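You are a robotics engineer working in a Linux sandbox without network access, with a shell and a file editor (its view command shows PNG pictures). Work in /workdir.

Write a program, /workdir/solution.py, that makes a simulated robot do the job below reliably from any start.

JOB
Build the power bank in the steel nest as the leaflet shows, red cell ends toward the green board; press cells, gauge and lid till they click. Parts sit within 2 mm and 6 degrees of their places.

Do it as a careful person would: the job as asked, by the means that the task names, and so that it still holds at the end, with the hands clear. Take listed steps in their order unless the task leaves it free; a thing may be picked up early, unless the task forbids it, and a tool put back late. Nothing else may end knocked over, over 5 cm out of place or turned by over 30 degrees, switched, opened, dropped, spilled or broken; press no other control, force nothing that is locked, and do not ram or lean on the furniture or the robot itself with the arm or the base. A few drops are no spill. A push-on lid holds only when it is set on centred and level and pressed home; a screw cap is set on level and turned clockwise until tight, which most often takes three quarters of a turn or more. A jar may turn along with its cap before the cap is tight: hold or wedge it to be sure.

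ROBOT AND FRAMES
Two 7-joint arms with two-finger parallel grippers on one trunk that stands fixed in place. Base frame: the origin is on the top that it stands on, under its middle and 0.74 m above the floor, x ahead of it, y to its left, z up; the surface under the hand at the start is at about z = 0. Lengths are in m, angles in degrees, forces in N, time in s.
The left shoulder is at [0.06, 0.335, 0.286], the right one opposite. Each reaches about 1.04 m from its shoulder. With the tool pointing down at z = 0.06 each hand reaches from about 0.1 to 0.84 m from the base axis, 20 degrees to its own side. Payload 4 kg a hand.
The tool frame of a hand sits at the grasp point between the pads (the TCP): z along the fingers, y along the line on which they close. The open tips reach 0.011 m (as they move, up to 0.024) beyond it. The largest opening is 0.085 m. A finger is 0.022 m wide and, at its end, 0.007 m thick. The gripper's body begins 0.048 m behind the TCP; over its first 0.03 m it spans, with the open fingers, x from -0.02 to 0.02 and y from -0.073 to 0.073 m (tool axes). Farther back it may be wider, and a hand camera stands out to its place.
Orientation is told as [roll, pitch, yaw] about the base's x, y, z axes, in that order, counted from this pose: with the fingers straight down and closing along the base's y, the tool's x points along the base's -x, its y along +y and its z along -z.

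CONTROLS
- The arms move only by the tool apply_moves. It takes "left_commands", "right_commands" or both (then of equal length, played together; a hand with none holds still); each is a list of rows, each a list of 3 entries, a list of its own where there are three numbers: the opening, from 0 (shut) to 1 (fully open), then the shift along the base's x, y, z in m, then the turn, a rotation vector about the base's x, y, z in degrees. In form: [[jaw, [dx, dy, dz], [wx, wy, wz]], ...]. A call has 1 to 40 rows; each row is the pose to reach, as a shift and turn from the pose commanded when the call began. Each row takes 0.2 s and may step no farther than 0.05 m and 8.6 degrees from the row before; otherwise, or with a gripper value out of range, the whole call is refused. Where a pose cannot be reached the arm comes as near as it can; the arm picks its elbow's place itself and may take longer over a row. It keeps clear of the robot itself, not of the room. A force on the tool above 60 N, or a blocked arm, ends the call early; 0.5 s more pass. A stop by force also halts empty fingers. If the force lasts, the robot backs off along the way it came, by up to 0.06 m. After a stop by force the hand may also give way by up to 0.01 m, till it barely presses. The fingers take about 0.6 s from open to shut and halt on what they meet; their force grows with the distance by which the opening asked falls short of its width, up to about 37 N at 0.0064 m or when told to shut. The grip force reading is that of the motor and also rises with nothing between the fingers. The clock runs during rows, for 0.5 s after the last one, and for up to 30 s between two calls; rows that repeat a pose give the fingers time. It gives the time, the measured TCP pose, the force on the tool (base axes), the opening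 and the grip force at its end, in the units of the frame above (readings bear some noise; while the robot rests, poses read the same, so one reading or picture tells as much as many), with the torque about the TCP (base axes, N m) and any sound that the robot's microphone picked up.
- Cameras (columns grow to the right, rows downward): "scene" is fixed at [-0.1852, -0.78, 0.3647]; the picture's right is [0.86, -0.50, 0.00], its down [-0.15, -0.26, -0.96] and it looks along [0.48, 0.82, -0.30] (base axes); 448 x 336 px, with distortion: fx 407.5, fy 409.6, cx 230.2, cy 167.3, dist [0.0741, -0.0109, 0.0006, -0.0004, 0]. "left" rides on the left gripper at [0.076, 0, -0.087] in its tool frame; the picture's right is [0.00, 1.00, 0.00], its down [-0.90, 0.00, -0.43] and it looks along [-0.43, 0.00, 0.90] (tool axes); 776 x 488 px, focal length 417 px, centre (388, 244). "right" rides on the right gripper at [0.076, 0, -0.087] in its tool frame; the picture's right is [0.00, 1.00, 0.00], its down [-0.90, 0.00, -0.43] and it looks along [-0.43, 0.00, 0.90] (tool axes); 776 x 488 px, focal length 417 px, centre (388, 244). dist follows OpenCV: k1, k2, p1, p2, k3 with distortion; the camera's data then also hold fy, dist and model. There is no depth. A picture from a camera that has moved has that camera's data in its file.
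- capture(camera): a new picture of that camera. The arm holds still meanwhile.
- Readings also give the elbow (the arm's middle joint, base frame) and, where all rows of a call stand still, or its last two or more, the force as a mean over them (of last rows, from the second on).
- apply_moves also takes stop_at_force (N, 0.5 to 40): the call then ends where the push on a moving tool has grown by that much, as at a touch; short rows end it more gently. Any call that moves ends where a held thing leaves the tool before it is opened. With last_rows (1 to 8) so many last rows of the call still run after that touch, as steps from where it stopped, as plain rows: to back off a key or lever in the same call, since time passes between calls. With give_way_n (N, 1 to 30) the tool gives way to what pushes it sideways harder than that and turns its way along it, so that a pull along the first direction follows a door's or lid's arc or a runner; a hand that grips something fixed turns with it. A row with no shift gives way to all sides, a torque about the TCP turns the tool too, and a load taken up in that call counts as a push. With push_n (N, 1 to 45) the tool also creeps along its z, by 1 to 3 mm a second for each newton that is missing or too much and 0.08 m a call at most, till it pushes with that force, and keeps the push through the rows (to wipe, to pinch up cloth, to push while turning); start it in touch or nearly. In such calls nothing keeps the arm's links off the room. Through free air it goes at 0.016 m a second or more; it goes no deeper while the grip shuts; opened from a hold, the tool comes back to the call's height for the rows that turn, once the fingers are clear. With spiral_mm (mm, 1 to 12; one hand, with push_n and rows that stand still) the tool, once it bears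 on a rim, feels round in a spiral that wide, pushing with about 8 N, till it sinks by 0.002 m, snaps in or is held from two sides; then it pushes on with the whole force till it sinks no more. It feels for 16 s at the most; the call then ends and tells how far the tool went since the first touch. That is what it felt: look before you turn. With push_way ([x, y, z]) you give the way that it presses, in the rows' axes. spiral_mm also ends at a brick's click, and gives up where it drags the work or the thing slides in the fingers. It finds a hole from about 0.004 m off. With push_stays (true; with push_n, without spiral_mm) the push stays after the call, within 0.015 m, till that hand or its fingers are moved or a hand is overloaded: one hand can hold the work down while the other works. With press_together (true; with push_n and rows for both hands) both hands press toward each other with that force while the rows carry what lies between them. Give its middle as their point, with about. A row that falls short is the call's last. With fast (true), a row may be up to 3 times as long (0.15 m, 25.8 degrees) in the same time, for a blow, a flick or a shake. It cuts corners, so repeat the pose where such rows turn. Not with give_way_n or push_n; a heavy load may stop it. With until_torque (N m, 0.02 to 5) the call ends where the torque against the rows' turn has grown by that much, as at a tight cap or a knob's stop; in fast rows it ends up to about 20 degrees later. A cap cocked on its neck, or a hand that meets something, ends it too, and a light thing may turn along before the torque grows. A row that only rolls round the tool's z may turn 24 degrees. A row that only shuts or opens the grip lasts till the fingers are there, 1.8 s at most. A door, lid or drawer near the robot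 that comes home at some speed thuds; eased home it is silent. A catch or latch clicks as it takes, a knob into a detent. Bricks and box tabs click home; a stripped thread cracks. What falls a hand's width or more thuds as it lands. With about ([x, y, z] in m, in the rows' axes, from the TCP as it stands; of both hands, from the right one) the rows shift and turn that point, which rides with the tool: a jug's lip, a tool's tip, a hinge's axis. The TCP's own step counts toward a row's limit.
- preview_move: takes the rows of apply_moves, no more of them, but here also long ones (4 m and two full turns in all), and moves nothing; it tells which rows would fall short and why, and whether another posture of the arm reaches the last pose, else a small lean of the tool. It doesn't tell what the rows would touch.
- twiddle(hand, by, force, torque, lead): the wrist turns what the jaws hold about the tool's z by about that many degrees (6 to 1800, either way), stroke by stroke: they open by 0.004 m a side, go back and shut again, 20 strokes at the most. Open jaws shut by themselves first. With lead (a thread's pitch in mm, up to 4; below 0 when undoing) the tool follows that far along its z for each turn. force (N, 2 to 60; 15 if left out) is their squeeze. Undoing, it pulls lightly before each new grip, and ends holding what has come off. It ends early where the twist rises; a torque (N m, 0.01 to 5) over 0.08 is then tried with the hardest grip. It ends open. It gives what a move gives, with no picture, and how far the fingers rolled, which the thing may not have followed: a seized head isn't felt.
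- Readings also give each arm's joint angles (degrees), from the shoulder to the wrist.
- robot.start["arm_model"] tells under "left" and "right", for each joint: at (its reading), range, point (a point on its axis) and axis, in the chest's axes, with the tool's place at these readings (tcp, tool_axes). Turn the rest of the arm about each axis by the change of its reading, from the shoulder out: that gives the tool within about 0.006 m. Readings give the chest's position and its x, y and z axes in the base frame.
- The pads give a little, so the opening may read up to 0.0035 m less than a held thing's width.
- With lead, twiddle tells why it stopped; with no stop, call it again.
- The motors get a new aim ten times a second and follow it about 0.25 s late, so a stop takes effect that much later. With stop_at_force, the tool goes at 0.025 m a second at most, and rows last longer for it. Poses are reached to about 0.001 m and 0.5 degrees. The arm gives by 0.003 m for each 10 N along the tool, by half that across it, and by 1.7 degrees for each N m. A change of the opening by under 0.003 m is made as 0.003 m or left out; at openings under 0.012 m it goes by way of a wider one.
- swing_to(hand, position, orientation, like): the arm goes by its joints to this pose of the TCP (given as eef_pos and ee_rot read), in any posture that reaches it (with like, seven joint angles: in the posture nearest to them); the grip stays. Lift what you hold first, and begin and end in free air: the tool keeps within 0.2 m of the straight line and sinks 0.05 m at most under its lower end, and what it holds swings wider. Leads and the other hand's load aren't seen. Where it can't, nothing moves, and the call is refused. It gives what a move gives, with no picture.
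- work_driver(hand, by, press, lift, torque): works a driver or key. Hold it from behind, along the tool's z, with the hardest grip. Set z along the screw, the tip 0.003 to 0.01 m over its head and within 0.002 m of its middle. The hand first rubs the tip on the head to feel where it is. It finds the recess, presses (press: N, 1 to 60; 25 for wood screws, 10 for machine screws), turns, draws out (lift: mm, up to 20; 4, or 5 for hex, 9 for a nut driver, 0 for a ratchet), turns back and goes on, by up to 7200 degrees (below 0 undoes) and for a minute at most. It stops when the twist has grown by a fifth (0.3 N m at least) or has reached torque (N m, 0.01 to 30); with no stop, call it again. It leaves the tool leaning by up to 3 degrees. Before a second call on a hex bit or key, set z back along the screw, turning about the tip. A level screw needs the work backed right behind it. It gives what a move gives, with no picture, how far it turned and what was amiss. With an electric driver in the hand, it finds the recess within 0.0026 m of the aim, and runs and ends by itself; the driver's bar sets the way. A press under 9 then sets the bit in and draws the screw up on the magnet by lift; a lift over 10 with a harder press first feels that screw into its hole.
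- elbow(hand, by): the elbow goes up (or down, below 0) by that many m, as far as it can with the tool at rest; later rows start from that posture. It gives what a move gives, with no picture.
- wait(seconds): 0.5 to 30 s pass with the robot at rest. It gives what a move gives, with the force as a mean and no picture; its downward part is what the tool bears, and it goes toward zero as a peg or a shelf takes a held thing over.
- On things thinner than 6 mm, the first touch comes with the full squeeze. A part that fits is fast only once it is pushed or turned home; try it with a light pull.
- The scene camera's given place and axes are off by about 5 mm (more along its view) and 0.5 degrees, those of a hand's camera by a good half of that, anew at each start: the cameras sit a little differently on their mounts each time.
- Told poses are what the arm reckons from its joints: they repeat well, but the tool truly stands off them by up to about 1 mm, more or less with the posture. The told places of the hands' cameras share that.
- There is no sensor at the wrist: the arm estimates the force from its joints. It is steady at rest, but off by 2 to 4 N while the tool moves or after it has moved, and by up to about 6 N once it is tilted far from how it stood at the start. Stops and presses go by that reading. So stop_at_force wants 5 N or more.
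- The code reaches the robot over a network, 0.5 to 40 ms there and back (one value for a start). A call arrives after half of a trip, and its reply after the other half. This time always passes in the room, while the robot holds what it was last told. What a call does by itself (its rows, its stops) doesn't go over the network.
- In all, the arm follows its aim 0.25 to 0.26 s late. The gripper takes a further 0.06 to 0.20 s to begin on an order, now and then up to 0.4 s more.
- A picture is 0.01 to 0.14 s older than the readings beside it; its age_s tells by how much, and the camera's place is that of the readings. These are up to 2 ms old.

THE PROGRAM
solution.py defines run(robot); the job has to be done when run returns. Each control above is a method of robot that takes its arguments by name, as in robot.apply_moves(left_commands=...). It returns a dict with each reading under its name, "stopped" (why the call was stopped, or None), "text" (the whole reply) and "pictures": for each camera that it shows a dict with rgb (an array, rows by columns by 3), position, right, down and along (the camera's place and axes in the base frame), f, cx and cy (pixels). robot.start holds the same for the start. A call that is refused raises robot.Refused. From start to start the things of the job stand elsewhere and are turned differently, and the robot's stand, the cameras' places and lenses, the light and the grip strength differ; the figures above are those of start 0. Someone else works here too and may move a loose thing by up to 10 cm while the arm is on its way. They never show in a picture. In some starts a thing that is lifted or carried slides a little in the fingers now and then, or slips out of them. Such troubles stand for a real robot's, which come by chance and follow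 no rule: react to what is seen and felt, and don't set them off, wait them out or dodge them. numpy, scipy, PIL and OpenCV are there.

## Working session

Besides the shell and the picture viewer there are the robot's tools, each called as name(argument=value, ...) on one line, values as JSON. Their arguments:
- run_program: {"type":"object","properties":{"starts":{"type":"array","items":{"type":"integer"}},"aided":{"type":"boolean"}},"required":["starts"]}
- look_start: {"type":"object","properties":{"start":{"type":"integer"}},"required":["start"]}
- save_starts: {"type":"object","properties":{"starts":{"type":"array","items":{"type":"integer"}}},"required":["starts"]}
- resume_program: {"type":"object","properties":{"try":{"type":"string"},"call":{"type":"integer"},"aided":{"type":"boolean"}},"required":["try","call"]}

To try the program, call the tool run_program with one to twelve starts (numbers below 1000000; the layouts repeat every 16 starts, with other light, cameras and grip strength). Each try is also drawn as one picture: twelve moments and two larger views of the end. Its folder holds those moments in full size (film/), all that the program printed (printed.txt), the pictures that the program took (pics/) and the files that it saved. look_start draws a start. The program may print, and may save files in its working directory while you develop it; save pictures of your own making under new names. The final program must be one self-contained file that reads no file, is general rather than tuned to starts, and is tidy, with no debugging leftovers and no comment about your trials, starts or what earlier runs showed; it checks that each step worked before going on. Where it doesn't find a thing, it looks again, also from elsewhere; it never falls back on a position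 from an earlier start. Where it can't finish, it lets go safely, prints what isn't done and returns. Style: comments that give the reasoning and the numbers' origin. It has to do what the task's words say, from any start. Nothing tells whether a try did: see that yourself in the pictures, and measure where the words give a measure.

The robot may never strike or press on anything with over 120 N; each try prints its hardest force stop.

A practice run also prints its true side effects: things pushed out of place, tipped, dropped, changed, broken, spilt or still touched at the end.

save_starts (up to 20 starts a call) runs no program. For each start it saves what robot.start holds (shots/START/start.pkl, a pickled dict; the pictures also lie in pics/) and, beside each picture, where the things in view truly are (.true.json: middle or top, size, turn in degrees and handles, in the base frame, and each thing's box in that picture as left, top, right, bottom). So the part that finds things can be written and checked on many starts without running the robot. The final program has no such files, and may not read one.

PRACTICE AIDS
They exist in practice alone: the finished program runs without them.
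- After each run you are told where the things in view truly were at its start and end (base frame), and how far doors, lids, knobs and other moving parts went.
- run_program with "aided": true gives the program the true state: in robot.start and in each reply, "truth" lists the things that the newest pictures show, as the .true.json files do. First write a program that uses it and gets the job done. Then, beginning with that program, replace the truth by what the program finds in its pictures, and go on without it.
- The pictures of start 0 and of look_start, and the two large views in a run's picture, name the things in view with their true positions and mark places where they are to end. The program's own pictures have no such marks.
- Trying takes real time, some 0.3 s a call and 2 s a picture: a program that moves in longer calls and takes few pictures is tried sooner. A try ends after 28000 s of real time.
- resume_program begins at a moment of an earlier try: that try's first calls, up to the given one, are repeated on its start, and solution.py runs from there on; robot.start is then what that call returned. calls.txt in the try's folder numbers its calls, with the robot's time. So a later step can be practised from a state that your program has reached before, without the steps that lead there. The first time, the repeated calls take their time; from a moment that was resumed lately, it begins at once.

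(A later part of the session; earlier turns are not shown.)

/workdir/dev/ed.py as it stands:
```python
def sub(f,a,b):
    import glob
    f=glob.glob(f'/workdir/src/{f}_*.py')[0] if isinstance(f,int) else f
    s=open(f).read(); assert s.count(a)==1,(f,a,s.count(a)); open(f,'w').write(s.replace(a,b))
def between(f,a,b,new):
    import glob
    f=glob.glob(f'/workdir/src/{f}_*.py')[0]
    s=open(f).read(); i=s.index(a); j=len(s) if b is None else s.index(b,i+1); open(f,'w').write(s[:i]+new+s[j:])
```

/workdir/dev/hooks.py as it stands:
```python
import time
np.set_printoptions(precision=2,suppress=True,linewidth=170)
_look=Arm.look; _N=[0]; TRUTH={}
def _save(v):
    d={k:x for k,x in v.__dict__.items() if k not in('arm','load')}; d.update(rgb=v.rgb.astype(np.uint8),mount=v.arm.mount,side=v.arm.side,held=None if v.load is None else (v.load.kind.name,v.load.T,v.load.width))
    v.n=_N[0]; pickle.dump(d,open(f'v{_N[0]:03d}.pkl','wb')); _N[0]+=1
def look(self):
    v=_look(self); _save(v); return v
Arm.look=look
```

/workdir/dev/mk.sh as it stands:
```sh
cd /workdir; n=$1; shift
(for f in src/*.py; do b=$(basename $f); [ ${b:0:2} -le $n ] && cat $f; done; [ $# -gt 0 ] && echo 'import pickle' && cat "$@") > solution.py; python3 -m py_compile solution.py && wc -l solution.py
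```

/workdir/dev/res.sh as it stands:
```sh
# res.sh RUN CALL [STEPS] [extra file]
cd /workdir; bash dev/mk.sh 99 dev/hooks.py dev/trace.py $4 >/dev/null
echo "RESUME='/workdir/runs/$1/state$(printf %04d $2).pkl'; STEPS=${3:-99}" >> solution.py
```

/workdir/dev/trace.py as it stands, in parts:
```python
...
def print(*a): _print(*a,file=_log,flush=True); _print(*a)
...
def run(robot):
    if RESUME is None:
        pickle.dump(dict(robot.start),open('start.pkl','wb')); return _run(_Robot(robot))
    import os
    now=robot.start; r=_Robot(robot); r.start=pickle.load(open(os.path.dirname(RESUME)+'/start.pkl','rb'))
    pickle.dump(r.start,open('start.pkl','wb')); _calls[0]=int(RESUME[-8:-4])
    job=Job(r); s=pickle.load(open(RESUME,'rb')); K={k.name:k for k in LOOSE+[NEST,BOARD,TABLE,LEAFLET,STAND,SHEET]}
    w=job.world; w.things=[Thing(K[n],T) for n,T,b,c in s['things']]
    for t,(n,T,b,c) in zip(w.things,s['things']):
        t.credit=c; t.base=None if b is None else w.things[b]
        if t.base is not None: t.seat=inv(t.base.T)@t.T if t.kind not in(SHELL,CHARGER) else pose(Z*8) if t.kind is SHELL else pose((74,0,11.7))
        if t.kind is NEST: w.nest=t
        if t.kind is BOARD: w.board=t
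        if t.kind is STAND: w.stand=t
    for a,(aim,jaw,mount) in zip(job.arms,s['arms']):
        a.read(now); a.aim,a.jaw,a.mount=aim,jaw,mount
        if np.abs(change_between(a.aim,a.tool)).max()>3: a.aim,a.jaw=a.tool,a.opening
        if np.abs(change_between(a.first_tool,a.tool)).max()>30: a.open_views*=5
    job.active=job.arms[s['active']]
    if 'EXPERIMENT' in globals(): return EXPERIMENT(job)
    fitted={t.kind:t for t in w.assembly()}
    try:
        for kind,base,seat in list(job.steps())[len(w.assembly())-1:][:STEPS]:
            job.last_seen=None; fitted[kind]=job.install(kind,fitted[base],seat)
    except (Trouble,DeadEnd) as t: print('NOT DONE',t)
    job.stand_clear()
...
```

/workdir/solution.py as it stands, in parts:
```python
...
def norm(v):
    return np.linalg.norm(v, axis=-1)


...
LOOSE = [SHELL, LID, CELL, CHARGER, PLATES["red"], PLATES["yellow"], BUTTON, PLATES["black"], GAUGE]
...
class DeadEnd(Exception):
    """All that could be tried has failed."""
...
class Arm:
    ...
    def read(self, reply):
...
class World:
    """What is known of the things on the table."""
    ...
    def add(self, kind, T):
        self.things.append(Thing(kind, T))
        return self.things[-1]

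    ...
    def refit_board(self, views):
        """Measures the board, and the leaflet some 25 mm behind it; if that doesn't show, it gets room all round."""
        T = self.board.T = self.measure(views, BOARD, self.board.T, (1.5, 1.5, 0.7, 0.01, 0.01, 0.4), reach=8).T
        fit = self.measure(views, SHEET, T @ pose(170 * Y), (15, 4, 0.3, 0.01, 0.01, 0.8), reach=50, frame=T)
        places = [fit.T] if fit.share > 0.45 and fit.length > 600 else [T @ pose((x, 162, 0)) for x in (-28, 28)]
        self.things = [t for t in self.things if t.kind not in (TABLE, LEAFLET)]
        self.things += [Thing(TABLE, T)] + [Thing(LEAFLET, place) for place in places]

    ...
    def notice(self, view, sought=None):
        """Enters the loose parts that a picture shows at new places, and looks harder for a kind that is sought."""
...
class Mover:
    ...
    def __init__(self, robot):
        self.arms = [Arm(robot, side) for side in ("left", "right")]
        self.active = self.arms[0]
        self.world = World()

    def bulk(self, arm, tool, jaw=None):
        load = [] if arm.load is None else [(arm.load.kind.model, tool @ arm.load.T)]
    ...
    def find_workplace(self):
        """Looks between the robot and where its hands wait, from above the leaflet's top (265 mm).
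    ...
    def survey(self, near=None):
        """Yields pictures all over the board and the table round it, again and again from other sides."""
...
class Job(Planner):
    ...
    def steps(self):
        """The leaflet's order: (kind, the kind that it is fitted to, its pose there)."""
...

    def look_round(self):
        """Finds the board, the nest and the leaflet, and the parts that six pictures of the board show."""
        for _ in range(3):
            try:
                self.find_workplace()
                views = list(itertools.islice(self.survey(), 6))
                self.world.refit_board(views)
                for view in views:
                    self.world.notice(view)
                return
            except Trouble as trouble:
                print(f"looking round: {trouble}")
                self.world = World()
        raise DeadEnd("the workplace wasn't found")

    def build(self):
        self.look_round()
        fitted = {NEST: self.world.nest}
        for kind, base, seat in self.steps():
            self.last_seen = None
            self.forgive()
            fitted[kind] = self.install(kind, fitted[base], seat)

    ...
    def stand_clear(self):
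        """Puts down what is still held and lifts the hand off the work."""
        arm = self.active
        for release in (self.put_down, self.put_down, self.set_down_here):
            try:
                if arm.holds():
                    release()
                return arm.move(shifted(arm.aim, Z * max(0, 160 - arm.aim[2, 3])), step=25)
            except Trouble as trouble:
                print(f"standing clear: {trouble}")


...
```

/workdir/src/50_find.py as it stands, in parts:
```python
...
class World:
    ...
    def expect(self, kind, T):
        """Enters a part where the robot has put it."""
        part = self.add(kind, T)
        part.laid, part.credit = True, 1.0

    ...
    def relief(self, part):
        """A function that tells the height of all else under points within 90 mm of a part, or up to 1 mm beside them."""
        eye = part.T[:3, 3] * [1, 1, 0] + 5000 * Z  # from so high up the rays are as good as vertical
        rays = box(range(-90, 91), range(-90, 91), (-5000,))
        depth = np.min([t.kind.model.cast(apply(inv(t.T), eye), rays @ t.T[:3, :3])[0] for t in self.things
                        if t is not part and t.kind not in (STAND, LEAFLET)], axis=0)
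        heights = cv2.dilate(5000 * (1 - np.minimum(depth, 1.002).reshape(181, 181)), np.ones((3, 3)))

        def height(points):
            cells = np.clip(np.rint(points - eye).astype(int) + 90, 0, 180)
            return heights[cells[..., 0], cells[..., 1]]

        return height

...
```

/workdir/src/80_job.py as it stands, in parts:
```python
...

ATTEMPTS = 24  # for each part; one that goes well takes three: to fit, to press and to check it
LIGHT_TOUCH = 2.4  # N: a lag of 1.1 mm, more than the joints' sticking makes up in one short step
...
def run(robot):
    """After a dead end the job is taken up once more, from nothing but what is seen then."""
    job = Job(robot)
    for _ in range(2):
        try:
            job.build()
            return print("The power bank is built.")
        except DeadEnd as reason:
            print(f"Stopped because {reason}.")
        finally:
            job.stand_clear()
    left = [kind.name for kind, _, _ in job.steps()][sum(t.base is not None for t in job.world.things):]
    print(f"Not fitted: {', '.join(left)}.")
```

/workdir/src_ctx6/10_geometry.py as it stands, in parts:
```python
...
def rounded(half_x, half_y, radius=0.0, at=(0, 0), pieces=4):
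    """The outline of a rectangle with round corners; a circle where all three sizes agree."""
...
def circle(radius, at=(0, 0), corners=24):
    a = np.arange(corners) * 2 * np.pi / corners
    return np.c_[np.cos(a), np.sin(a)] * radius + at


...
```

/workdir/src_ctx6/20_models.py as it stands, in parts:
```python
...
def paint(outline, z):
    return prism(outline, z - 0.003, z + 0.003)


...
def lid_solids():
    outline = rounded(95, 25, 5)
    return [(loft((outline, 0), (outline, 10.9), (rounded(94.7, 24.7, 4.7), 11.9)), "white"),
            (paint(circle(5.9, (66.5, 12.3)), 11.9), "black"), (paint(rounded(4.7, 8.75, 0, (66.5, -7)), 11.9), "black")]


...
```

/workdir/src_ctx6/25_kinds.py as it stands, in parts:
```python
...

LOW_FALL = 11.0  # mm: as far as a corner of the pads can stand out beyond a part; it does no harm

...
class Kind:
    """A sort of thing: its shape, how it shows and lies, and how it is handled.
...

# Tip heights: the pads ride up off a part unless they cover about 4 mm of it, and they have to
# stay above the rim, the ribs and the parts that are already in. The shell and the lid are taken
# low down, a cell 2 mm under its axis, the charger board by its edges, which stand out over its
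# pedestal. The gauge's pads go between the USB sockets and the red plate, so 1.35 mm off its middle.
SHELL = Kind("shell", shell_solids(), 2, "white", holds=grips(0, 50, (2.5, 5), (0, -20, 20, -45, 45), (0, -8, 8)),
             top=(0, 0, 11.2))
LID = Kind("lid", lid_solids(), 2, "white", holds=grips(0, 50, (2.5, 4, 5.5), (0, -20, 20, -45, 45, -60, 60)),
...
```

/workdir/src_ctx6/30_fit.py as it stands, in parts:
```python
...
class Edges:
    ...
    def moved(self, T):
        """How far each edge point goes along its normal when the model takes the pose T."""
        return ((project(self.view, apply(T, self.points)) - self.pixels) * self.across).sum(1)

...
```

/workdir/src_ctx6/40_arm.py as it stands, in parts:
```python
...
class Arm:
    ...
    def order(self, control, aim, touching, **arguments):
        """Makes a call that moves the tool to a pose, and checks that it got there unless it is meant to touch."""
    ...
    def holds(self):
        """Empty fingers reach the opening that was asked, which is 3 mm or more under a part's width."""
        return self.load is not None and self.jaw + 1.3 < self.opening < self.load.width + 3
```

```bash
cd /workdir; cat > /tmp/e.py <<'E'
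exec(open('/workdir/dev/ed.py').read())
sub(50,'''        """Enters a part where the robot has put it."""
''','''        """Enters a part where the robot has put it, in place of an earlier sighting there."""
        self.things = [t for t in self.things if t.kind is not kind or norm((t.T - T)[:3, 3]) > 10]
''')
between(80,"    def look_round(self):","    def build(self):",'''    def look_round(self):
        """Finds the board, the nest and the leaflet, and afresh the parts that six pictures of the board show."""
        self.world.things = [t for t in self.world.things if t.kind not in LOOSE]
        for _ in range(3):
            try:
                if self.world.nest is None:
                    self.find_workplace()
                views = list(itertools.islice(self.survey(), 6))
                self.world.refit_board(views)
                for view in views:
                    self.world.notice(view)
                return
            except Trouble as trouble:
                print(f"looking round: {trouble}")
        raise DeadEnd("the workplace wasn't found")

''')
sub(80,'''        self.world = World()
        self.look_round()
''','''        self.look_round()
''')
sub(80,'''                    release()
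                return arm.move''','''                    release()
                arm.load = None
                return arm.move''')
sub(80,'''        except DeadEnd as reason:
''','''        except (DeadEnd, ValueError) as reason:  # a picture with nothing to fit to can upset the numerics
''')
E
python3 /tmp/e.py
cat >> dev/trace.py <<'E'
_build=Job.build
def build(self):
    try: _build(self)
    except ValueError:
        import traceback; print('!! CRASH',traceback.format_exc()); raise
Job.build=build
E
cat > /tmp/exp.py <<'E'
def EXPERIMENT(job):
    job.begun=2; steps=list(job.steps())[:3]; job.steps=lambda:steps
    job.stand_clear(); job.build(); job.stand_clear()
E
grep -n "" runs/036_start25/log.txt | sed -n '96,101p' | cut -c1-120; bash dev/res.sh 036_start25 60 99 /tmp/exp.py; sed -i 's/_calls\[0\]=int(RESUME\[-8:-4\])/_calls[0]=293/' solution.py
```

```text
96:[269 v35 79s]    lower () {'force': 3, 'step': 4} short 8.32 F [4.9 1.8 3. ] 
97:[273 v35 79s]    lower () {'force': 2.4, 'step': 0.7} short 15.43 lags [0.6 1.  1.7] F [4.4 1.6 4.8] 
98:[281 v37 79s]    ref nest 0.14 [ 0.32 -0.16  0.11 -0.04  0.02  0.  ]
99:[287 v39 80s]    ref nest 0.73 [ 0.36 -0.15  0.35  0.05  0.02  0.02]
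100:[287 v39 80s]    ref nest 0.74 [ 0.49 -0.07 -1.32  0.06  0.02 -0.02]
101:black plate: the nest isn't where it was
```

resume_program(try="036_start25", call=293, aided=true)

```text
start 25: the program ran to its end; ended at 794 s after 159 calls; force stops 0; side effects: none; picture: runs/038_start25/film.png
truly, at the start (base frame, m): power bank shell middle [0.431, -0.078, 0.016], turned -90.0 degrees; black contact plate middle [0.382, -0.008, 0.017], turned 18.0 degrees; yellow contact plate middle [0.383, -0.277, 0.017], turned 102.0 degrees; red contact plate middle [0.158, -0.293, 0.007], turned -23.0 degrees; charger board middle [0.258, -0.229, 0.02], turned 0.0 degrees; round cell middle [0.304, 0.142, 0.017], turned -169.0 degrees; round cell middle [0.389, 0.149, 0.017], turned -94.0 degrees; round cell middle [0.394, 0.046, 0.017], turned 3.0 degrees; round cell middle [0.195, 0.178, 0.017], turned 168.0 degrees; charge gauge middle [0.288, -0.299, 0.02], turned -90.0 degrees; power bank lid middle [0.161, -0.066, 0.013], turned 107.0 degrees; power bank leaflet middle [0.577, -0.084, 0.133], turned -89.0 degrees; assembly nest middle [0.305, -0.064, 0.015], turned -90.0 degrees; battery job board middle [0.313, -0.064, 0.008], turned -90.0 degrees
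truly, at the end (base frame, m): power bank shell middle [0.305, -0.064, 0.024], turned -90.0 degrees; black contact plate middle [0.306, 0.025, 0.026], turned -90.0 degrees; yellow contact plate middle [0.306, -0.046, 0.026], turned -90.0 degrees; red contact plate middle [0.157, -0.293, 0.007], turned -24.0 degrees; charger board middle [0.258, -0.229, 0.02], turned 0.0 degrees; round cell middle [0.304, 0.142, 0.017], turned -169.0 degrees; round cell middle [0.389, 0.149, 0.017], turned -93.0 degrees; round cell middle [0.394, 0.046, 0.017], turned 3.0 degrees; round cell middle [0.196, 0.178, 0.017], turned 168.0 degrees; charge gauge middle [0.288, -0.299, 0.02], turned -90.0 degrees; power bank lid middle [0.161, -0.066, 0.013], turned 107.0 degrees; assembly nest middle [0.305, -0.064, 0.015], turned -90.0 degrees; battery job board middle [0.313, -0.064, 0.008], turned -90.0 degrees; power bank leaflet middle [0.577, -0.084, 0.133], turned -89.0 degrees
shell: the shell isn't where it was
```

```bash
cd /workdir; cat src/10_geometry.py src/30_fit.py; sed -n 1,90p src/50_find.py
```

```text
import itertools

import cv2
import numpy as np
from scipy.ndimage import gaussian_filter1d, maximum_filter1d
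from scipy.spatial import ConvexHull, cKDTree
from scipy.spatial.distance import cdist
from scipy.spatial.transform import Rotation

# ------------------------------------------------------------------ geometry
# Lengths are in mm and angles in degrees; a pose is a 4 x 4 matrix.

X, Y, Z = np.eye(3)


def pose(at=(0, 0, 0), axes=None):
    T = np.eye(4)
    T[:3, 3] = at
    if axes is not None:
        T[:3, :3] = axes
    return T


def turn(vector):
    """The pose that turns about the origin by a rotation vector."""
    return pose(axes=cv2.Rodrigues(np.radians(np.asarray(vector, float)))[0])


def turn_of(T):
    return Rotation.from_matrix(T[:3, :3]).as_rotvec(degrees=True)


def inv(T):
    return pose(-T[:3, :3].T @ T[:3, 3], T[:3, :3].T)


def apply(T, points):
    return np.asarray(points, float) @ T[:3, :3].T + T[:3, 3]


def nudged(T, change):
    """T shifted by change[:3] and turned about its own origin by change[3:], in its parent's axes."""
    return pose(T[:3, 3] + change[:3], turn(change[3:])[:3, :3] @ T[:3, :3])


def change_between(A, B):
    """The change for which nudged(A, change) is B."""
    return np.r_[B[:3, 3] - A[:3, 3], turn_of(B @ inv(A))]


def shifted(T, by):
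    return pose(by) @ T


def norm(v):
    return np.linalg.norm(v, axis=-1)


def unit(v):
    return v / np.maximum(norm(v), 1e-9)[..., None]


def heading(v):
    return np.degrees(np.arctan2(v[1], v[0]))


def wrapped(angle):
    return (angle + 180) % 360 - 180


def angle_between(a, b):
    return np.degrees(np.arccos(np.clip(unit(a) @ unit(b), -1, 1)))


def rounded(half_x, half_y, radius=0.0, at=(0, 0), pieces=4):
    """The outline of a rectangle with round corners; a circle where all three sizes agree."""
    points = []
    for k, (sx, sy) in enumerate([(1, 1), (-1, 1), (-1, -1), (1, -1)]):
        for a in np.radians(90 * k + np.linspace(0, 90, pieces + 1 if radius else 1)):
            points.append([at[0] + sx * (half_x - radius) + radius * np.cos(a),
                           at[1] + sy * (half_y - radius) + radius * np.sin(a)])
    return np.array(points)


def circle(radius, at=(0, 0), corners=24):
    a = np.arange(corners) * 2 * np.pi / corners
    return np.c_[np.cos(a), np.sin(a)] * radius + at


def loft(*layers):
    """The corners of a convex solid from its (outline, height) layers."""
    return np.vstack([np.c_[outline, np.full(len(outline), z)] for outline, z in layers])


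def prism(outline, low, high):
    return loft((outline, low), (outline, high))


def box(xs, ys, zs):
    return np.array(list(itertools.product(xs, ys, zs)), float)


def wall(outer, inner, low, high):
    """A ring between two outlines, cut into convex pieces."""
    return [prism(np.array([outer[k - 1], outer[k], inner[k], inner[k - 1]]), low, high)
            for k in range(len(outer))]


class Model:
    """A thing as a union of coloured convex solids, with sample points along their edges."""

    def __init__(self, solids, step=1.0):
        """solids: (corners, colour name) or (corners, colour name, False) if its edges aren't to be matched."""
        self.solids = [np.asarray(s[0], float) for s in solids]
        self.colours = np.array([COLOURS[s[1]] for s in solids], float)
        planes, self.first, samples = [], [], []
        for corners, solid in zip(self.solids, solids):
            hull = ConvexHull(corners)
            self.first.append(sum(len(p) for p in planes))
            planes.append(hull.equations[np.unique(hull.equations.round(4) + 0.0, axis=0, return_index=True)[1]])
            if len(solid) == 2:
                samples += self._samples(corners, hull, step)
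        self.planes = np.vstack(planes).astype(np.float32)
        self.owner = np.repeat(np.arange(len(solids)), [len(p) for p in planes])
        everything = np.vstack(self.solids)
        self.corners = everything[ConvexHull(everything).vertices]
        self.low, self.high = everything.min(0), everything.max(0)
        if samples:
            # The two rims of a paint-thin solid coincide: the upper one is enough.
            columns = [np.array(c) for c in zip(*sorted(samples, key=lambda sample: -sample[0][2]))]
            keep = np.unique((columns[0] * 4 + 0.37).round(), axis=0, return_index=True)[1]
            self.points, self.tangents, self.faces, self.spans = [c[keep] for c in columns]
            self.probes = np.vstack([self.points, everything])  # the points that are tested for overlap

    @staticmethod
    def _samples(corners, hull, step):
        found = []
        for f, neighbours in enumerate(hull.neighbors):
            for k, g in enumerate(neighbours):
                faces = hull.equations[[f, g], :3]
                i, j = np.delete(hull.simplices[f], k)
                length = norm(corners[j] - corners[i])
                if g > f and faces[0] @ faces[1] < 0.9999 and length > 0.4:
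                    count = max(1, round(length / step))
                    for s in (np.arange(count) + 0.5) / count:
                        found.append((corners[i] * (1 - s) + corners[j] * s, (corners[j] - corners[i]) / length,
                                      faces, length / count))
        return found

    def cast(self, origin, rays):
        """Where rays from one point first meet the thing: the distance in ray lengths and the face."""
        depth, face = np.full(len(rays), np.inf), np.zeros(len(rays), int)
        with np.errstate(divide="ignore", invalid="ignore"):
            a, b = (self.low - 0.1 - origin) / rays, (self.high + 0.1 - origin) / rays
            near = np.flatnonzero(np.minimum(a, b).max(1) < np.maximum(a, b).min(1))
            slope = rays[near].astype(np.float32) @ self.planes[:, :3].T
            t = -(self.planes[:, :3] @ origin + self.planes[:, 3]).astype(np.float32) / slope
        if len(near):
            enter = np.where(slope < 0, t, -np.inf)
            inside = np.maximum.reduceat(enter, self.first, axis=1)
            outside = np.minimum.reduceat(np.where(slope < 0, np.inf, t), self.first, axis=1)
            inside[~(inside < outside) | (outside < 0)] = np.inf
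            solid = inside.argmin(1)
            depth[near] = inside.min(1)
            face[near] = ((enter == inside.min(1)[:, None]) & (self.owner == solid[:, None])).argmax(1)
        return depth, face

    def depth_inside(self, points):
        """How deep each point lies in the thing; below 0, at least that far outside."""
        result = -np.maximum(self.low - points, points - self.high).max(1)
        near = np.flatnonzero(result > -12)
        if len(near):
            height = points[near].astype(np.float32) @ self.planes[:, :3].T + self.planes[:, 3]
            result[near] = -np.maximum.reduceat(height, self.first, axis=1).min(1)
        return result


# ------------------------------------------------------- fitting a model to pictures

def project(view, points):
    """Pixels of points given in the camera's frame."""
    return view.centre + view.focal * points[..., :2] / np.maximum(points[..., 2:], 1.0)


def look_along(view, scene, pixels):
    """What the models of a scene, as (model, pose in the camera's frame), show at these pixels."""
    rays = np.c_[(pixels - view.centre) / view.focal, np.ones(len(pixels))]
    depth = np.full(len(rays), np.inf)
    colour = np.tile(np.array(COLOURS["ground"], float), (len(rays), 1))
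    normal = np.zeros((len(rays), 3))
    for model, T in scene:
        d, face = model.cast(inv(T)[:3, 3], rays @ T[:3, :3])
        nearer = d < depth
        depth[nearer] = d[nearer]
        colour[nearer] = model.colours[model.owner[face[nearer]]]
        normal[nearer] = model.planes[face[nearer], :3] @ T[:3, :3].T
    return depth, colour, normal


class Edges:
    """The edges that a model should show in one picture, and the steps of colour found across them."""

    GRAIN = 0.5  # px between readings across an edge

    def __init__(self, view, model, T, others, reach):
        """T and the poses of the others, which may hide it, are in the camera's frame; reach is in px."""
        self.view, self.reach = view, reach
        points = apply(T, model.points)
        facing = np.einsum("nkj,nj->nk", model.faces @ T[:3, :3].T, points) < 0
        sharp = np.einsum("nj,nj->n", model.faces[:, 0], model.faces[:, 1]) < 0.85
        pixels = project(view, points)
        along = project(view, points + 0.1 * model.tangents @ T[:3, :3].T) - pixels
        length = norm(along) * 10 * model.spans
        across = unit(along[:, ::-1] * [1, -1])
        within = ((pixels > 3) & (pixels < np.array(view.rgb.shape[1::-1]) - 4)).all(1) & (points[:, 2] > 20)
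        index = np.flatnonzero(within & (length > 0.3) & np.where(sharp, facing.any(1), facing.sum(1) == 1))

        # Rays just beside an edge tell whether it shows and which colours meet there; rays farther
        # out tell whether those colours are wide enough to be seen.
        probes = pixels[index] + np.array([-0.05, 0.05, -1.4, 1.4])[:, None, None] * across[index]
        depth, colour, normal = [a.reshape(4, len(index), *a.shape[1:]) for a in
                                 look_along(view, [(model, T)] + others, probes.reshape(-1, 2))]
        shows = np.abs(depth[:2].min(0) - points[index, 2]) < np.where(sharp[index], 0.5, 3.0)
        shows &= (colour[:2] == colour[2:]).all((0, 2)) & (colour[:2].min((0, 2)) > 0)
        expected = np.log(np.maximum(colour[1], 1) / np.maximum(colour[0], 1))
        hue = expected - expected.mean(1, keepdims=True)
        by_hue = norm(hue) > 0.3
        by_light = ~by_hue & (np.abs(expected.mean(1)) > 0.4)
        crease = ~by_hue & ~by_light & (np.einsum("nj,nj->n", normal[0], normal[1]) < 0.8)
        crease &= (np.einsum("knj,knj->kn", normal[:2], normal[2:]) > 0.9 * norm(normal[:2])).all(0)
        keep = shows & (by_hue | by_light | crease)
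        index, hue, by_hue, crease, expected = index[keep], hue[keep], by_hue[keep], crease[keep], expected[keep]
        self.index, self.points, self.pixels, self.across = index, model.points[index], pixels[index], across[index]
        self.crease = crease
        # Between two faces of one colour the light decides whether there is a step at all.
        self.weight = np.minimum(length[index], 6) * np.where(crease, 0.25, 1.0)
        self.offsets = np.arange(-reach - 2, reach + 2.01, self.GRAIN)
        self.quality = self.place = np.zeros((len(index), len(self.offsets)))
        if len(index):
            self._find_steps(np.where(by_hue[:, None], hue, expected.mean(1, keepdims=True)), by_hue)

    def _find_steps(self, expected, by_hue):
        """Rates each step along the normals. Shading leaves hue alone, so hue is preferred to brightness."""
        line = self.pixels[:, None] + self.offsets[:, None] * self.across[:, None]
        along = self.across[:, None, ::-1] * [1, -1]
        profile = sum(cv2.remap(self.view.rgb, (line + s * along).astype(np.float32), None, cv2.INTER_LINEAR,
                                borderMode=cv2.BORDER_REPLICATE) for s in (-1, 0, 1)) / 3
        expected = np.where(self.crease[:, None], 0.25, expected)
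        way = unit(expected)[:, None]
        slope = (gaussian_filter1d(profile, 1.4, axis=1, order=1, mode="nearest") * way).sum(2)
        logs = np.log(gaussian_filter1d(profile, 1.0, axis=1, mode="nearest") + 6)
        step = np.zeros_like(logs)
        step[:, 3:-3] = logs[:, 6:] - logs[:, :-6]
        size = (step * way).sum(2)
        slope[self.crease], size[self.crease] = np.abs(slope[self.crease]), np.abs(size[self.crease])
        # Blur spreads a bright colour over a dark ground, so the hue turns up to 1 px outside the edge.
        size[by_hue] = maximum_filter1d(size[by_hue], 5, axis=1)
        stray = norm(step - step.mean(2, keepdims=True)) * ~by_hue[:, None]
        quality = np.clip((size - stray - 0.06) / (0.35 * norm(expected))[:, None], 0, 1)
        before, after = np.roll(slope, 1, 1), np.roll(slope, -1, 1)
        peak = (slope > before) & (slope >= after) & (slope > 0.45 * maximum_filter1d(slope, 9, axis=1))
        self.quality = quality * peak
        bend = np.minimum(before - 2 * slope + after, -1e-6)
        self.place = self.offsets + self.GRAIN * np.clip(0.5 * (before - after) / bend, -0.5, 0.5)

    def moved(self, T):
        """How far each edge point goes along its normal when the model takes the pose T."""
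        return ((project(self.view, apply(T, self.points)) - self.pixels) * self.across).sum(1)

    def match(self, moved, width):
        """The best step for each point: the distance to it and how well it fits."""
        gap = self.place - moved[:, None]
        fit = self.quality * np.exp(-0.5 * (gap / width) ** 2)
        best = (np.arange(len(fit)), fit.argmax(1))
        return gap[best], fit[best]

    def scores(self, moved, width):
        """The summed fit for many trial poses at once; moved has a row for each."""
        spread = np.exp(-0.5 * ((self.offsets[:, None] - self.offsets) / width) ** 2)
        table = np.pad(np.minimum(self.quality @ spread, 1) * self.weight[:, None], ((0, 0), (1, 1)))
        column = np.clip(np.rint((moved - self.offsets[0]) / self.GRAIN).astype(int) + 1, 0, table.shape[1] - 1)
        return table[np.arange(len(table)), column].sum(1)


class Fit:
    """Fits the unknowns x so that models' edges fall on the steps in pictures.

    layout(x) lists (view, model, pose in the camera's frame, others there that may hide it).
    spread is each unknown's standard deviation round 0. The result holds x, its uncertainty,
    the share of the expected edges that were found and their length in px.
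    """

    EDGE_NOISE = 1.6  # px; that large because the errors of neighbouring edge points go together

    def __init__(self, layout, spread, reaches=(10, 4, 3), search=0):
        self.layout, self.spread = layout, np.asarray(spread, float)
        self.x = np.zeros(len(spread))
        for number, reach in enumerate(reaches):
            self.edges = [Edges(*entry, reach) for entry in layout(self.x)]
            if search and number == 0:
                self._search(search, max(1.0, reach / 8))
            start = max(1.5, reach / 6) if search and number == 0 else reach / 2
            for width in np.geomspace(start, 0.8, 4):
                self._step(width)
        fits = [e.match(m, 0.8)[1] for e, m in zip(self.edges, self._moved(self.x))]
        self.found = np.array([f @ e.weight for f, e in zip(fits, self.edges)])
        self.wanted = np.array([e.weight.sum() for e in self.edges])
        self.length = self.found.sum()
        self.share = self.length / (self.wanted.sum() + 10)
        # For comparing poses: by its share alone, a pose that shows few edges would win too easily.
        self.score = self.length - 0.25 * (self.wanted.sum() - self.length)

    def _moved(self, x):
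        return [e.moved(entry[2]) for e, entry in zip(self.edges, self.layout(x))]

    def _slopes(self):
        here = self._moved(self.x)
        there = [self._moved(self.x + 0.01 * d) for d in np.eye(len(self.x))]
        return here, [np.stack([(t[k] - h) / 0.01 for t in there], 1) for k, h in enumerate(here)]

    def _search(self, trials, width):
        """Tries poses all over the spread, since descent alone ends at the nearest step of any kind."""
        here, slopes = self._slopes()
        chance = np.random.default_rng(0)
        best = np.zeros((1, len(self.x)))
        for scale in (1.0, 0.4, 0.15):
            tried = np.vstack([best, best[chance.integers(len(best), size=trials)]
                               + chance.normal(size=(trials, len(self.x))) * self.spread * scale])
            score = sum(e.scores(h + tried @ s.T, width) for e, h, s in zip(self.edges, here, slopes))
            score = score * np.exp(-0.01 * ((tried / self.spread) ** 2).sum(1))
            best = tried[np.argsort(-score)[:8]]
        self.x = self.x + best[0]

    def _step(self, width):
        here, slopes = self._slopes()
        change = np.zeros(len(self.x))
        for _ in range(2):
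            matrix, pull = np.diag(self.spread ** -2), -(self.x + change) / self.spread ** 2
            for edges, h, slope in zip(self.edges, here, slopes):
                gap, fit = edges.match(h + slope @ change, width)
                weighted = slope.T * (fit * edges.weight / self.EDGE_NOISE ** 2)
                matrix, pull = matrix + weighted @ slope, pull + weighted @ gap
            change += np.linalg.solve(matrix, pull)
        self.x = self.x + change
        self.doubt = np.sqrt(np.diag(np.linalg.inv(matrix)))


# ------------------------------------------------------------ finding things

# The range of hue (degrees) and the least saturations of the painted parts, after white balance.
HUES = dict(red=(-18, 13, (0.35, 0.5, 0.65)), orange=(13, 35, (0.45, 0.6)), yellow=(35, 65, (0.42, 0.55)),
            green=(80, 175, (0.1, 0.17, 0.28)), blue=(195, 240, (0.42, 0.55)), pink=(-35, 14, (0.17,)))
WAYS = circle(1)
SPINS = np.array([turn(Z * a)[:3, :3] for a in range(0, 360, 5)])
# A part in its seat shows 0.35 to 0.8 of its edges, one that isn't there under 0.3.
SEEN = 0.3


def patches(view, colour):
    """The convex outlines of a picture's patches of one colour, cut at several levels since the light varies."""
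    rgb = cv2.GaussianBlur(view.rgb, (0, 0), 0.7) + 2
    grey = rgb.mean(2)

    def square(mm):
        return np.ones([max(3, int(mm * view.focal / view.camera[2, 3]) | 1)] * 2)

    if colour == "white":
        masks = [grey > level for level in np.geomspace(np.percentile(grey, 35), np.percentile(grey, 99), 12)]
    elif colour == "black":
        around = cv2.morphologyEx(cv2.medianBlur(grey, 5), cv2.MORPH_CLOSE, square(32))  # wider than any black part
        masks = [grey < ratio * around for ratio in (0.76, 0.66, 0.56, 0.45)]
    else:
        cast = np.median((rgb / grey[..., None])[::8, ::8], axis=(0, 1))  # most of any picture is grey
        hue, saturation, _ = cv2.split(cv2.cvtColor((rgb / cast).astype(np.float32), cv2.COLOR_RGB2HSV))
        low, high, levels = HUES[colour]
        tinted = ((hue - low) % 360 < high - low) & (grey > 14)
        masks = [tinted & (saturation > level) for level in levels]
    outlines = []
    for mask in masks:
        mask = mask.astype(np.uint8)
        if colour in ("white", "green"):
            mask = cv2.morphologyEx(mask, cv2.MORPH_OPEN, square(0))
        if colour != "white":  # the sockets on the charger board cut its green into pieces
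            mask = cv2.morphologyEx(mask, cv2.MORPH_CLOSE, square(10 if colour == "green" else 1.5))
        contours = cv2.findContours(mask, cv2.RETR_LIST, cv2.CHAIN_APPROX_SIMPLE)[0]
        outlines += [cv2.convexHull(c)[:, 0].astype(float) for c in contours if cv2.contourArea(c, True) < -6]
    return outlines


def on_level(view, pixels, z):
    """Where the rays through these pixels meet a level; rays near the horizon end 1 m away."""
    pixels = np.asarray(pixels, float)
    rays = np.append((pixels - view.centre) / view.focal, np.ones_like(pixels[..., :1]), -1) @ view.camera[:3, :3].T
    return view.camera[:3, 3] + rays * np.minimum((view.camera[2, 3] - z) / np.maximum(-rays[..., 2:], 0.01), 1000)


def guesses(view, kind, outline, floor):
    """The (misfit, pose) at which a part that rests on the floor would have this outline.

    Outlines are compared by how far they reach in 24 directions, which also tells the shift between them.
    """
    reach = (outline @ WAYS.T).max(0) + 0.5
    middle = 2 * reach @ WAYS / len(WAYS)
    size = np.ptp(kind.patch, axis=0).max()
    found = []
    for rest in kind.rests:
        corners = apply(rest, kind.patch)
        centre = (corners.min(0) + corners.max(0)) / 2
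        level = floor - apply(rest, kind.model.corners)[:, 2].min() + centre[2]
        spot = on_level(view, middle, level)
        seen = apply(inv(view.camera), spot + (corners - centre) @ SPINS.transpose(0, 2, 1))
        excess = reach - (project(view, seen) @ WAYS.T).max(1)
        shift = 2 * excess @ WAYS / len(WAYS)
        misfit = np.sqrt(((excess - shift @ WAYS.T) ** 2).mean(1)) * seen[..., 2].mean() / view.focal
        misfit /= 1.2 + 0.035 * size  # what blur, a lean and a wrong floor can add
        for k in np.flatnonzero((misfit < 1) & (misfit <= np.roll(misfit, 1)) & (misfit <= np.roll(misfit, -1))):
            at = on_level(view, middle + shift[k], level) - SPINS[k] @ centre
            found.append((misfit[k], pose(at, SPINS[k]) @ rest))
    return found


def constellation(marks, spots, slack, least):
    """The level pose that puts the most of a thing's marks on the spots, or None; both are (x, y) lists."""
    marks, spots = [np.reshape(p, (-1, 2)) @ [1, 1j] for p in (marks, spots)]
    best, most = None, least
    for a, b in itertools.combinations(marks, 2):
        if abs(a - b) > 40:
            for i, j in np.argwhere(np.abs(np.abs(spots[:, None] - spots) - abs(a - b)) < slack):
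                spin = np.exp(1j * np.angle((spots[j] - spots[i]) / (b - a)))
                origin = (spots[i] + spots[j] - spin * (a + b)) / 2
                gaps = np.abs((origin + spin * marks)[:, None] - spots).min(1)
                score = np.exp(-0.5 * (gaps / slack) ** 2).sum()
                if score > most:
                    best, most = pose((origin.real, origin.imag, 0)) @ turn(Z * np.angle(spin, deg=True)), score
    return best
```

```bash
cd /workdir; awk 'length>120{print FILENAME": "FNR": "length}' src/*.py; python3 -m pyflakes --version 2>&1 | head -1; bash dev/mk.sh 99; python3 - <<'E'
import ast,re
s=open('/workdir/solution.py').read(); t=ast.parse(s)
names=set()
for n in ast.walk(t):
    if isinstance(n,(ast.FunctionDef,ast.ClassDef)): names.add(n.name)
    if isinstance(n,ast.Attribute) and isinstance(n.ctx,ast.Store): names.add(n.attr)
    if isinstance(n,ast.Name) and isinstance(n.ctx,ast.Store): names.add(n.id)
    if isinstance(n,ast.alias): names.add(n.asname or n.name)
    if isinstance(n,ast.arg): names.add(n.arg)
loads={n.id for n in ast.walk(t) if isinstance(n,ast.Name) and isinstance(n.ctx,ast.Load)}|{n.attr for n in ast.walk(t) if isinstance(n,ast.Attribute) and isinstance(n.ctx,ast.Load)}
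print(sorted(names-loads))
E
```

```text
src/20_models.py: 63: 121
src/50_find.py: 135: 122
python3.13: No module named pyflakes
1893 solution.py
['_', 'run']
```

```bash
cd /workdir; cat > /tmp/e.py <<'E'
exec(open('/workdir/dev/ed.py').read())
sub(10,'import itertools\n\nimport cv2','''"""Builds the power bank in its nest, in the leaflet's order.

The hand cameras find each part by its colour and measure it by fitting a model to its edges. An arm
and a grip are chosen for it; a part that can't go to its seat as it lies is first turned over or
moved. It is then lined up with the assembly in one picture, lowered by touch, pressed till it clicks
if it has a catch, and measured in its seat before the next part is begun.
"""
import itertools

import cv2''')
sub(20,'''            (paint(circle(5.9, (66.5, 12.3)), 11.9), "black"), (paint(rounded(4.7, 8.75, 0, (66.5, -7)), 11.9), "black")]''',
'''            (paint(circle(5.9, (66.5, 12.3)), 11.9), "black"),
            (paint(rounded(4.7, 8.75, 0, (66.5, -7)), 11.9), "black")]''')
sub(50,'''"""A function that tells the height of all else under points within 90 mm of a part, or up to 1 mm beside them."""''',
'''"""A function that tells the height of all else under, or 1 mm beside, points within 90 mm of a part."""''')
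between(25,"# Tip heights: the pads ride up",'SHELL = Kind(','''# Tip heights: the pads ride up off a part unless they cover about 4 mm of it, and they have to
# stay above the rim, the ribs and the parts that are already in. The shell and the lid are taken
# low down, a cell 2 mm under its axis. The charger board is taken by its USB sockets, as its edges
# go down inside the shell's rim. The gauge is taken 1.35 mm off its middle, away from the red plate;
# the sockets keep the pads so high that it is let go nearly 3 mm above its seat.
''')
sub(25,"LOW_FALL = 11.0  # mm: as far as a corner of the pads can stand out beyond a part; it does no harm",
"LOW_FALL = 11.0  # mm above the board at which a part may be let go: half a pad's width, too little to harm it")
sub(80,"ATTEMPTS = 24  # for each part; one that goes well takes three: to fit, to press and to check it",
"ATTEMPTS = 24  # rounds for each part: three to fit, press and check it, two for each turning over, and spares")
sub(40,'''"""Empty fingers reach the opening that was asked, which is 3 mm or more under a part's width."""''',
'''"""Empty fingers reach the opening that was asked, which is 3 mm under the part's width."""''')
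E
python3 /tmp/e.py; awk 'length>120{print FILENAME": "FNR": "length}' src/*.py; bash dev/mk.sh 99 dev/hooks.py dev/trace.py
```

```text
2033 solution.py
```

run_program(starts=[25,57,61,35,42,39], aided=true)

```text
start 25: the program ran to its end; ended at 1506 s after 855 calls; force stops 0; side effects: none; picture: runs/039_start25/film.png
truly, at the start (base frame, m): power bank shell middle [0.431, -0.078, 0.016], turned -90.0 degrees; black contact plate middle [0.382, -0.008, 0.017], turned 18.0 degrees; yellow contact plate middle [0.383, -0.277, 0.017], turned 102.0 degrees; red contact plate middle [0.158, -0.293, 0.007], turned -23.0 degrees; charger board middle [0.258, -0.229, 0.02], turned 0.0 degrees; round cell middle [0.304, 0.142, 0.017], turned -169.0 degrees; round cell middle [0.389, 0.149, 0.017], turned -94.0 degrees; round cell middle [0.394, 0.046, 0.017], turned 3.0 degrees; round cell middle [0.195, 0.178, 0.017], turned 168.0 degrees; charge gauge middle [0.288, -0.299, 0.02], turned -90.0 degrees; power bank lid middle [0.161, -0.066, 0.013], turned 107.0 degrees; power bank leaflet middle [0.577, -0.084, 0.133], turned -89.0 degrees; assembly nest middle [0.305, -0.064, 0.015], turned -90.0 degrees; battery job board middle [0.313, -0.064, 0.008], turned -90.0 degrees
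truly, at the end (base frame, m): power bank shell middle [0.306, -0.065, 0.024], turned -90.0 degrees; push button middle [0.318, -0.131, 0.035], turned -124.0 degrees; charge gauge middle [0.299, -0.131, 0.033], turned -90.0 degrees; power bank lid middle [0.306, -0.065, 0.033], turned -90.0 degrees; assembly nest middle [0.305, -0.064, 0.015], turned -90.0 degrees; battery job board middle [0.313, -0.064, 0.008], turned -90.0 degrees; power bank leaflet middle [0.577, -0.084, 0.133], turned -89.0 degrees
black plate: the black plate isn't where it was
black plate: the black plate isn't where it was
gauge: the gauge isn't where it was
The power bank is built.

start 57: the program ran to its end; ended at 2391 s after 1465 calls; force stops 0; side effects: none; picture: runs/039_start57/film.png
truly, at the start (base frame, m): power bank shell middle [0.431, -0.078, 0.016], turned -90.0 degrees; black contact plate middle [0.382, -0.008, 0.017], turned 18.0 degrees; yellow contact plate middle [0.383, -0.277, 0.017], turned 102.0 degrees; red contact plate middle [0.158, -0.293, 0.007], turned -23.0 degrees; charger board middle [0.258, -0.229, 0.02], turned 0.0 degrees; push button middle [0.329, -0.332, 0.014], turned 141.0 degrees; round cell middle [0.304, 0.142, 0.017], turned -168.0 degrees; round cell middle [0.389, 0.149, 0.017], turned -94.0 degrees; round cell middle [0.394, 0.046, 0.017], turned 3.0 degrees; charge gauge middle [0.288, -0.299, 0.02], turned -90.0 degrees; power bank lid middle [0.161, -0.066, 0.013], turned 107.0 degrees; power bank leaflet middle [0.577, -0.084, 0.133], turned -89.0 degrees; assembly nest middle [0.305, -0.064, 0.015], turned -90.0 degrees; battery job board middle [0.313, -0.064, 0.008], turned -90.0 degrees
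truly, at the end (base frame, m): power bank shell middle [0.309, -0.059, 0.024], turned -91.0 degrees; charger board middle [0.308, -0.133, 0.032], turned -91.0 degrees; push button middle [0.32, -0.126, 0.035], turned 26.0 degrees; charge gauge middle [0.301, -0.125, 0.033], turned -90.0 degrees; power bank lid middle [0.309, -0.059, 0.033], turned -91.0 degrees; assembly nest middle [0.309, -0.059, 0.015], turned -91.0 degrees; battery job board middle [0.314, -0.062, 0.008], turned -90.0 degrees; power bank leaflet middle [0.577, -0.084, 0.133], turned -89.0 degrees
black plate: the fingers can't get at the black plate
cell: stopped (left hand): the held thing left the tool; the commanded pose is now the measured one
cell: the cell stopped 17.0 mm above its seat
cell: the cell stopped 15.0 mm above its seat
cell: the cell stopped 16.1 mm above its seat
cell: the cell stopped 15.9 mm above its seat
cell: the cell stopped 17.8 mm above its seat
cell: the cell stopped 18.0 mm above its seat
cell: the cell stopped 17.6 mm above its seat
cell: the cell stopped 17.6 mm above its seat
cell: the cell stopped 17.7 mm above its seat
cell: the cell stopped 17.7 mm above its seat
cell: the cell stopped 18.6 mm above its seat
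cell: the cell stopped 16.5 mm above its seat
cell: the cell stopped 16.8 mm above its seat
cell: the cell stopped 17.1 mm above its seat
cell: the cell stopped 17.2 mm above its seat
cell: the cell stopped 17.2 mm above its seat
cell: the cell stopped 18.0 mm above its seat
cell: the cell stopped 16.6 mm above its seat
cell: the cell stopped 17.0 mm above its seat
cell: the cell stopped 17.0 mm above its seat
Stopped because the cell couldn't be fitted.
black plate: the fingers met something on their way down to the black plate
black plate: the fingers met something on their way down to the black plate
The power bank is built.

start 61: the program ran to its end; ended at 1520 s after 904 calls; force stops 0; side effects: none; picture: runs/039_start61/film.png
truly, at the start (base frame, m): power bank shell middle [0.411, -0.064, 0.016], turned -90.0 degrees; black contact plate middle [0.464, -0.284, 0.009], turned 3.0 degrees; yellow contact plate middle [0.418, -0.23, 0.017], turned 115.0 degrees; red contact plate middle [0.41, -0.352, 0.006], turned 144.0 degrees; charger board middle [0.258, -0.229, 0.02], turned 0.0 degrees; push button middle [0.206, -0.348, 0.006], turned 24.0 degrees; round cell middle [0.434, 0.102, 0.017], turned 49.0 degrees; round cell middle [0.345, 0.139, 0.017], turned 11.0 degrees; round cell middle [0.289, 0.131, 0.017], turned 90.0 degrees; round cell middle [0.403, 0.218, 0.015], turned 103.0 degrees; charge gauge middle [0.288, -0.299, 0.02], turned -90.0 degrees; power bank lid middle [0.156, 0.08, 0.012], turned 106.0 degrees; power bank leaflet middle [0.58, -0.064, 0.133], turned -90.0 degrees; assembly nest middle [0.305, -0.064, 0.015], turned -90.0 degrees; battery job board middle [0.313, -0.064, 0.008], turned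 -90.0 degrees
truly, at the end (base frame, m): power bank shell middle [0.305, -0.064, 0.024], turned -90.0 degrees; charger board middle [0.306, -0.139, 0.032], turned -90.0 degrees; push button middle [0.318, -0.131, 0.035], turned 88.0 degrees; charge gauge middle [0.299, -0.131, 0.033], turned -90.0 degrees; power bank lid middle [0.305, -0.064, 0.033], turned -90.0 degrees; assembly nest middle [0.305, -0.064, 0.015], turned -90.0 degrees; battery job board middle [0.313, -0.064, 0.008], turned -90.0 degrees; power bank leaflet middle [0.58, -0.064, 0.133], turned -90.0 degrees
yellow plate: stopped (right hand): the held thing left the tool; the commanded pose is now the measured one
yellow plate: the right arm has no clear way
yellow plate: the yellow plate stopped 10.5 mm above its seat
yellow plate: the yellow plate stopped 10.1 mm above its seat
yellow plate: the yellow plate stopped 10.6 mm above its seat
red plate: the right arm has no clear way
gauge: the gauge isn't where it was
The power bank is built.

start 35: the program ran to its end; ended at 1355 s after 815 calls; force stops 0; side effects: none; picture: runs/039_start35/film.png
truly, at the start (base frame, m): power bank shell middle [0.427, -0.091, 0.016], turned 89.0 degrees; black contact plate middle [0.307, -0.212, 0.017], turned -50.0 degrees; yellow contact plate middle [0.381, -0.136, 0.017], turned 180.0 degrees; red contact plate middle [0.372, -0.348, 0.005], turned -68.0 degrees; charger board middle [0.258, -0.229, 0.02], turned 0.0 degrees; push button middle [0.16, -0.282, 0.005], turned -90.0 degrees; round cell middle [0.409, 0.131, 0.017], turned -90.0 degrees; round cell middle [0.406, 0.04, 0.017], turned 157.0 degrees; round cell middle [0.289, 0.131, 0.017], turned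 90.0 degrees; charge gauge middle [0.288, -0.299, 0.02], turned -90.0 degrees; power bank lid middle [0.208, -0.064, 0.014], turned -90.0 degrees; power bank leaflet middle [0.583, -0.056, 0.133], turned -89.0 degrees; assembly nest middle [0.305, -0.064, 0.015], turned -90.0 degrees; battery job board middle [0.313, -0.064, 0.008], turned -90.0 degrees
truly, at the end (base frame, m): power bank shell middle [0.306, -0.064, 0.024], turned -90.0 degrees; charger board middle [0.305, -0.138, 0.032], turned -89.0 degrees; push button middle [0.317, -0.13, 0.035], turned -77.0 degrees; charge gauge middle [0.298, -0.131, 0.033], turned -89.0 degrees; power bank lid middle [0.306, -0.064, 0.033], turned -90.0 degrees; assembly nest middle [0.305, -0.064, 0.015], turned -90.0 degrees; battery job board middle [0.313, -0.064, 0.008], turned -90.0 degrees; power bank leaflet middle [0.583, -0.056, 0.133], turned -89.0 degrees
cell: the cell has moved
gauge: the gauge isn't where it was
The power bank is built.

start 42: the program ran to its end; ended at 1330 s after 772 calls; force stops 0; side effects: none; picture: runs/039_start42/film.png
truly, at the start (base frame, m): power bank shell middle [0.411, -0.064, 0.016], turned -90.0 degrees; black contact plate middle [0.365, -0.244, 0.017], turned 126.0 degrees; yellow contact plate middle [0.445, -0.223, 0.017], turned -166.0 degrees; red contact plate middle [0.361, -0.351, 0.006], turned -90.0 degrees; charger board middle [0.258, -0.229, 0.02], turned 0.0 degrees; push button middle [0.162, -0.303, 0.006], turned -44.0 degrees; round cell middle [0.398, 0.077, 0.017], turned 118.0 degrees; round cell middle [0.349, 0.131, 0.017], turned 90.0 degrees; round cell middle [0.465, 0.257, 0.009], turned -32.0 degrees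; charge gauge middle [0.288, -0.299, 0.02], turned -90.0 degrees; power bank leaflet middle [0.58, -0.064, 0.133], turned -90.0 degrees; assembly nest middle [0.305, -0.064, 0.015], turned -90.0 degrees; battery job board middle [0.313, -0.064, 0.008], turned -90.0 degrees
truly, at the end (base frame, m): power bank shell middle [0.306, -0.065, 0.024], turned -90.0 degrees; charger board middle [0.306, -0.14, 0.032], turned -90.0 degrees; push button middle [0.318, -0.132, 0.035], turned 129.0 degrees; charge gauge middle [0.299, -0.132, 0.033], turned -88.0 degrees; power bank lid middle [0.306, -0.065, 0.033], turned -90.0 degrees; assembly nest middle [0.306, -0.065, 0.015], turned -90.0 degrees; battery job board middle [0.313, -0.064, 0.008], turned -90.0 degrees; power bank leaflet middle [0.58, -0.064, 0.133], turned -90.0 degrees
shell: the shell has moved
The power bank is built.

start 39: the program ran to its end; ended at 1340 s after 798 calls; force stops 0; side effects: none; picture: runs/039_start39/film.png
truly, at the start (base frame, m): power bank shell middle [0.411, -0.064, 0.016], turned -90.0 degrees; black contact plate middle [0.449, 0.095, 0.017], turned -28.0 degrees; yellow contact plate middle [0.307, -0.222, 0.017], turned 178.0 degrees; red contact plate middle [0.39, -0.326, 0.017], turned 25.0 degrees; charger board middle [0.258, -0.229, 0.02], turned 0.0 degrees; round cell middle [0.409, 0.131, 0.017], turned -90.0 degrees; round cell middle [0.349, 0.131, 0.017], turned 90.0 degrees; round cell middle [0.289, 0.131, 0.017], turned 90.0 degrees; round cell middle [0.309, 0.265, 0.009], turned 126.0 degrees; charge gauge middle [0.288, -0.299, 0.02], turned -90.0 degrees; power bank lid middle [0.185, -0.319, 0.013], turned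 -103.0 degrees; power bank leaflet middle [0.575, -0.062, 0.133], turned -90.0 degrees; assembly nest middle [0.305, -0.064, 0.015], turned -90.0 degrees; battery job board middle [0.313, -0.064, 0.008], turned -90.0 degrees
truly, at the end (base frame, m): power bank shell middle [0.306, -0.064, 0.024], turned -90.0 degrees; charger board middle [0.305, -0.139, 0.032], turned -90.0 degrees; push button middle [0.317, -0.131, 0.035], turned 11.0 degrees; charge gauge middle [0.298, -0.131, 0.033], turned -91.0 degrees; power bank lid middle [0.306, -0.064, 0.033], turned -90.0 degrees; assembly nest middle [0.306, -0.064, 0.015], turned -90.0 degrees; battery job board middle [0.313, -0.064, 0.008], turned -90.0 degrees; power bank leaflet middle [0.575, -0.062, 0.133], turned -90.0 degrees
shell: stopped in row 5 (right hand): the held thing left the tool; the commanded pose is now the measured one
black plate: stopped in row 4 (right hand): the held thing left the tool; the commanded pose is now the measured one
button: stopped (left hand): the held thing left the tool; the commanded pose is now the measured one
lid: stopped in row 8 (left hand): the held thing left the tool; the commanded pose is now the measured one
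The power bank is built.
```

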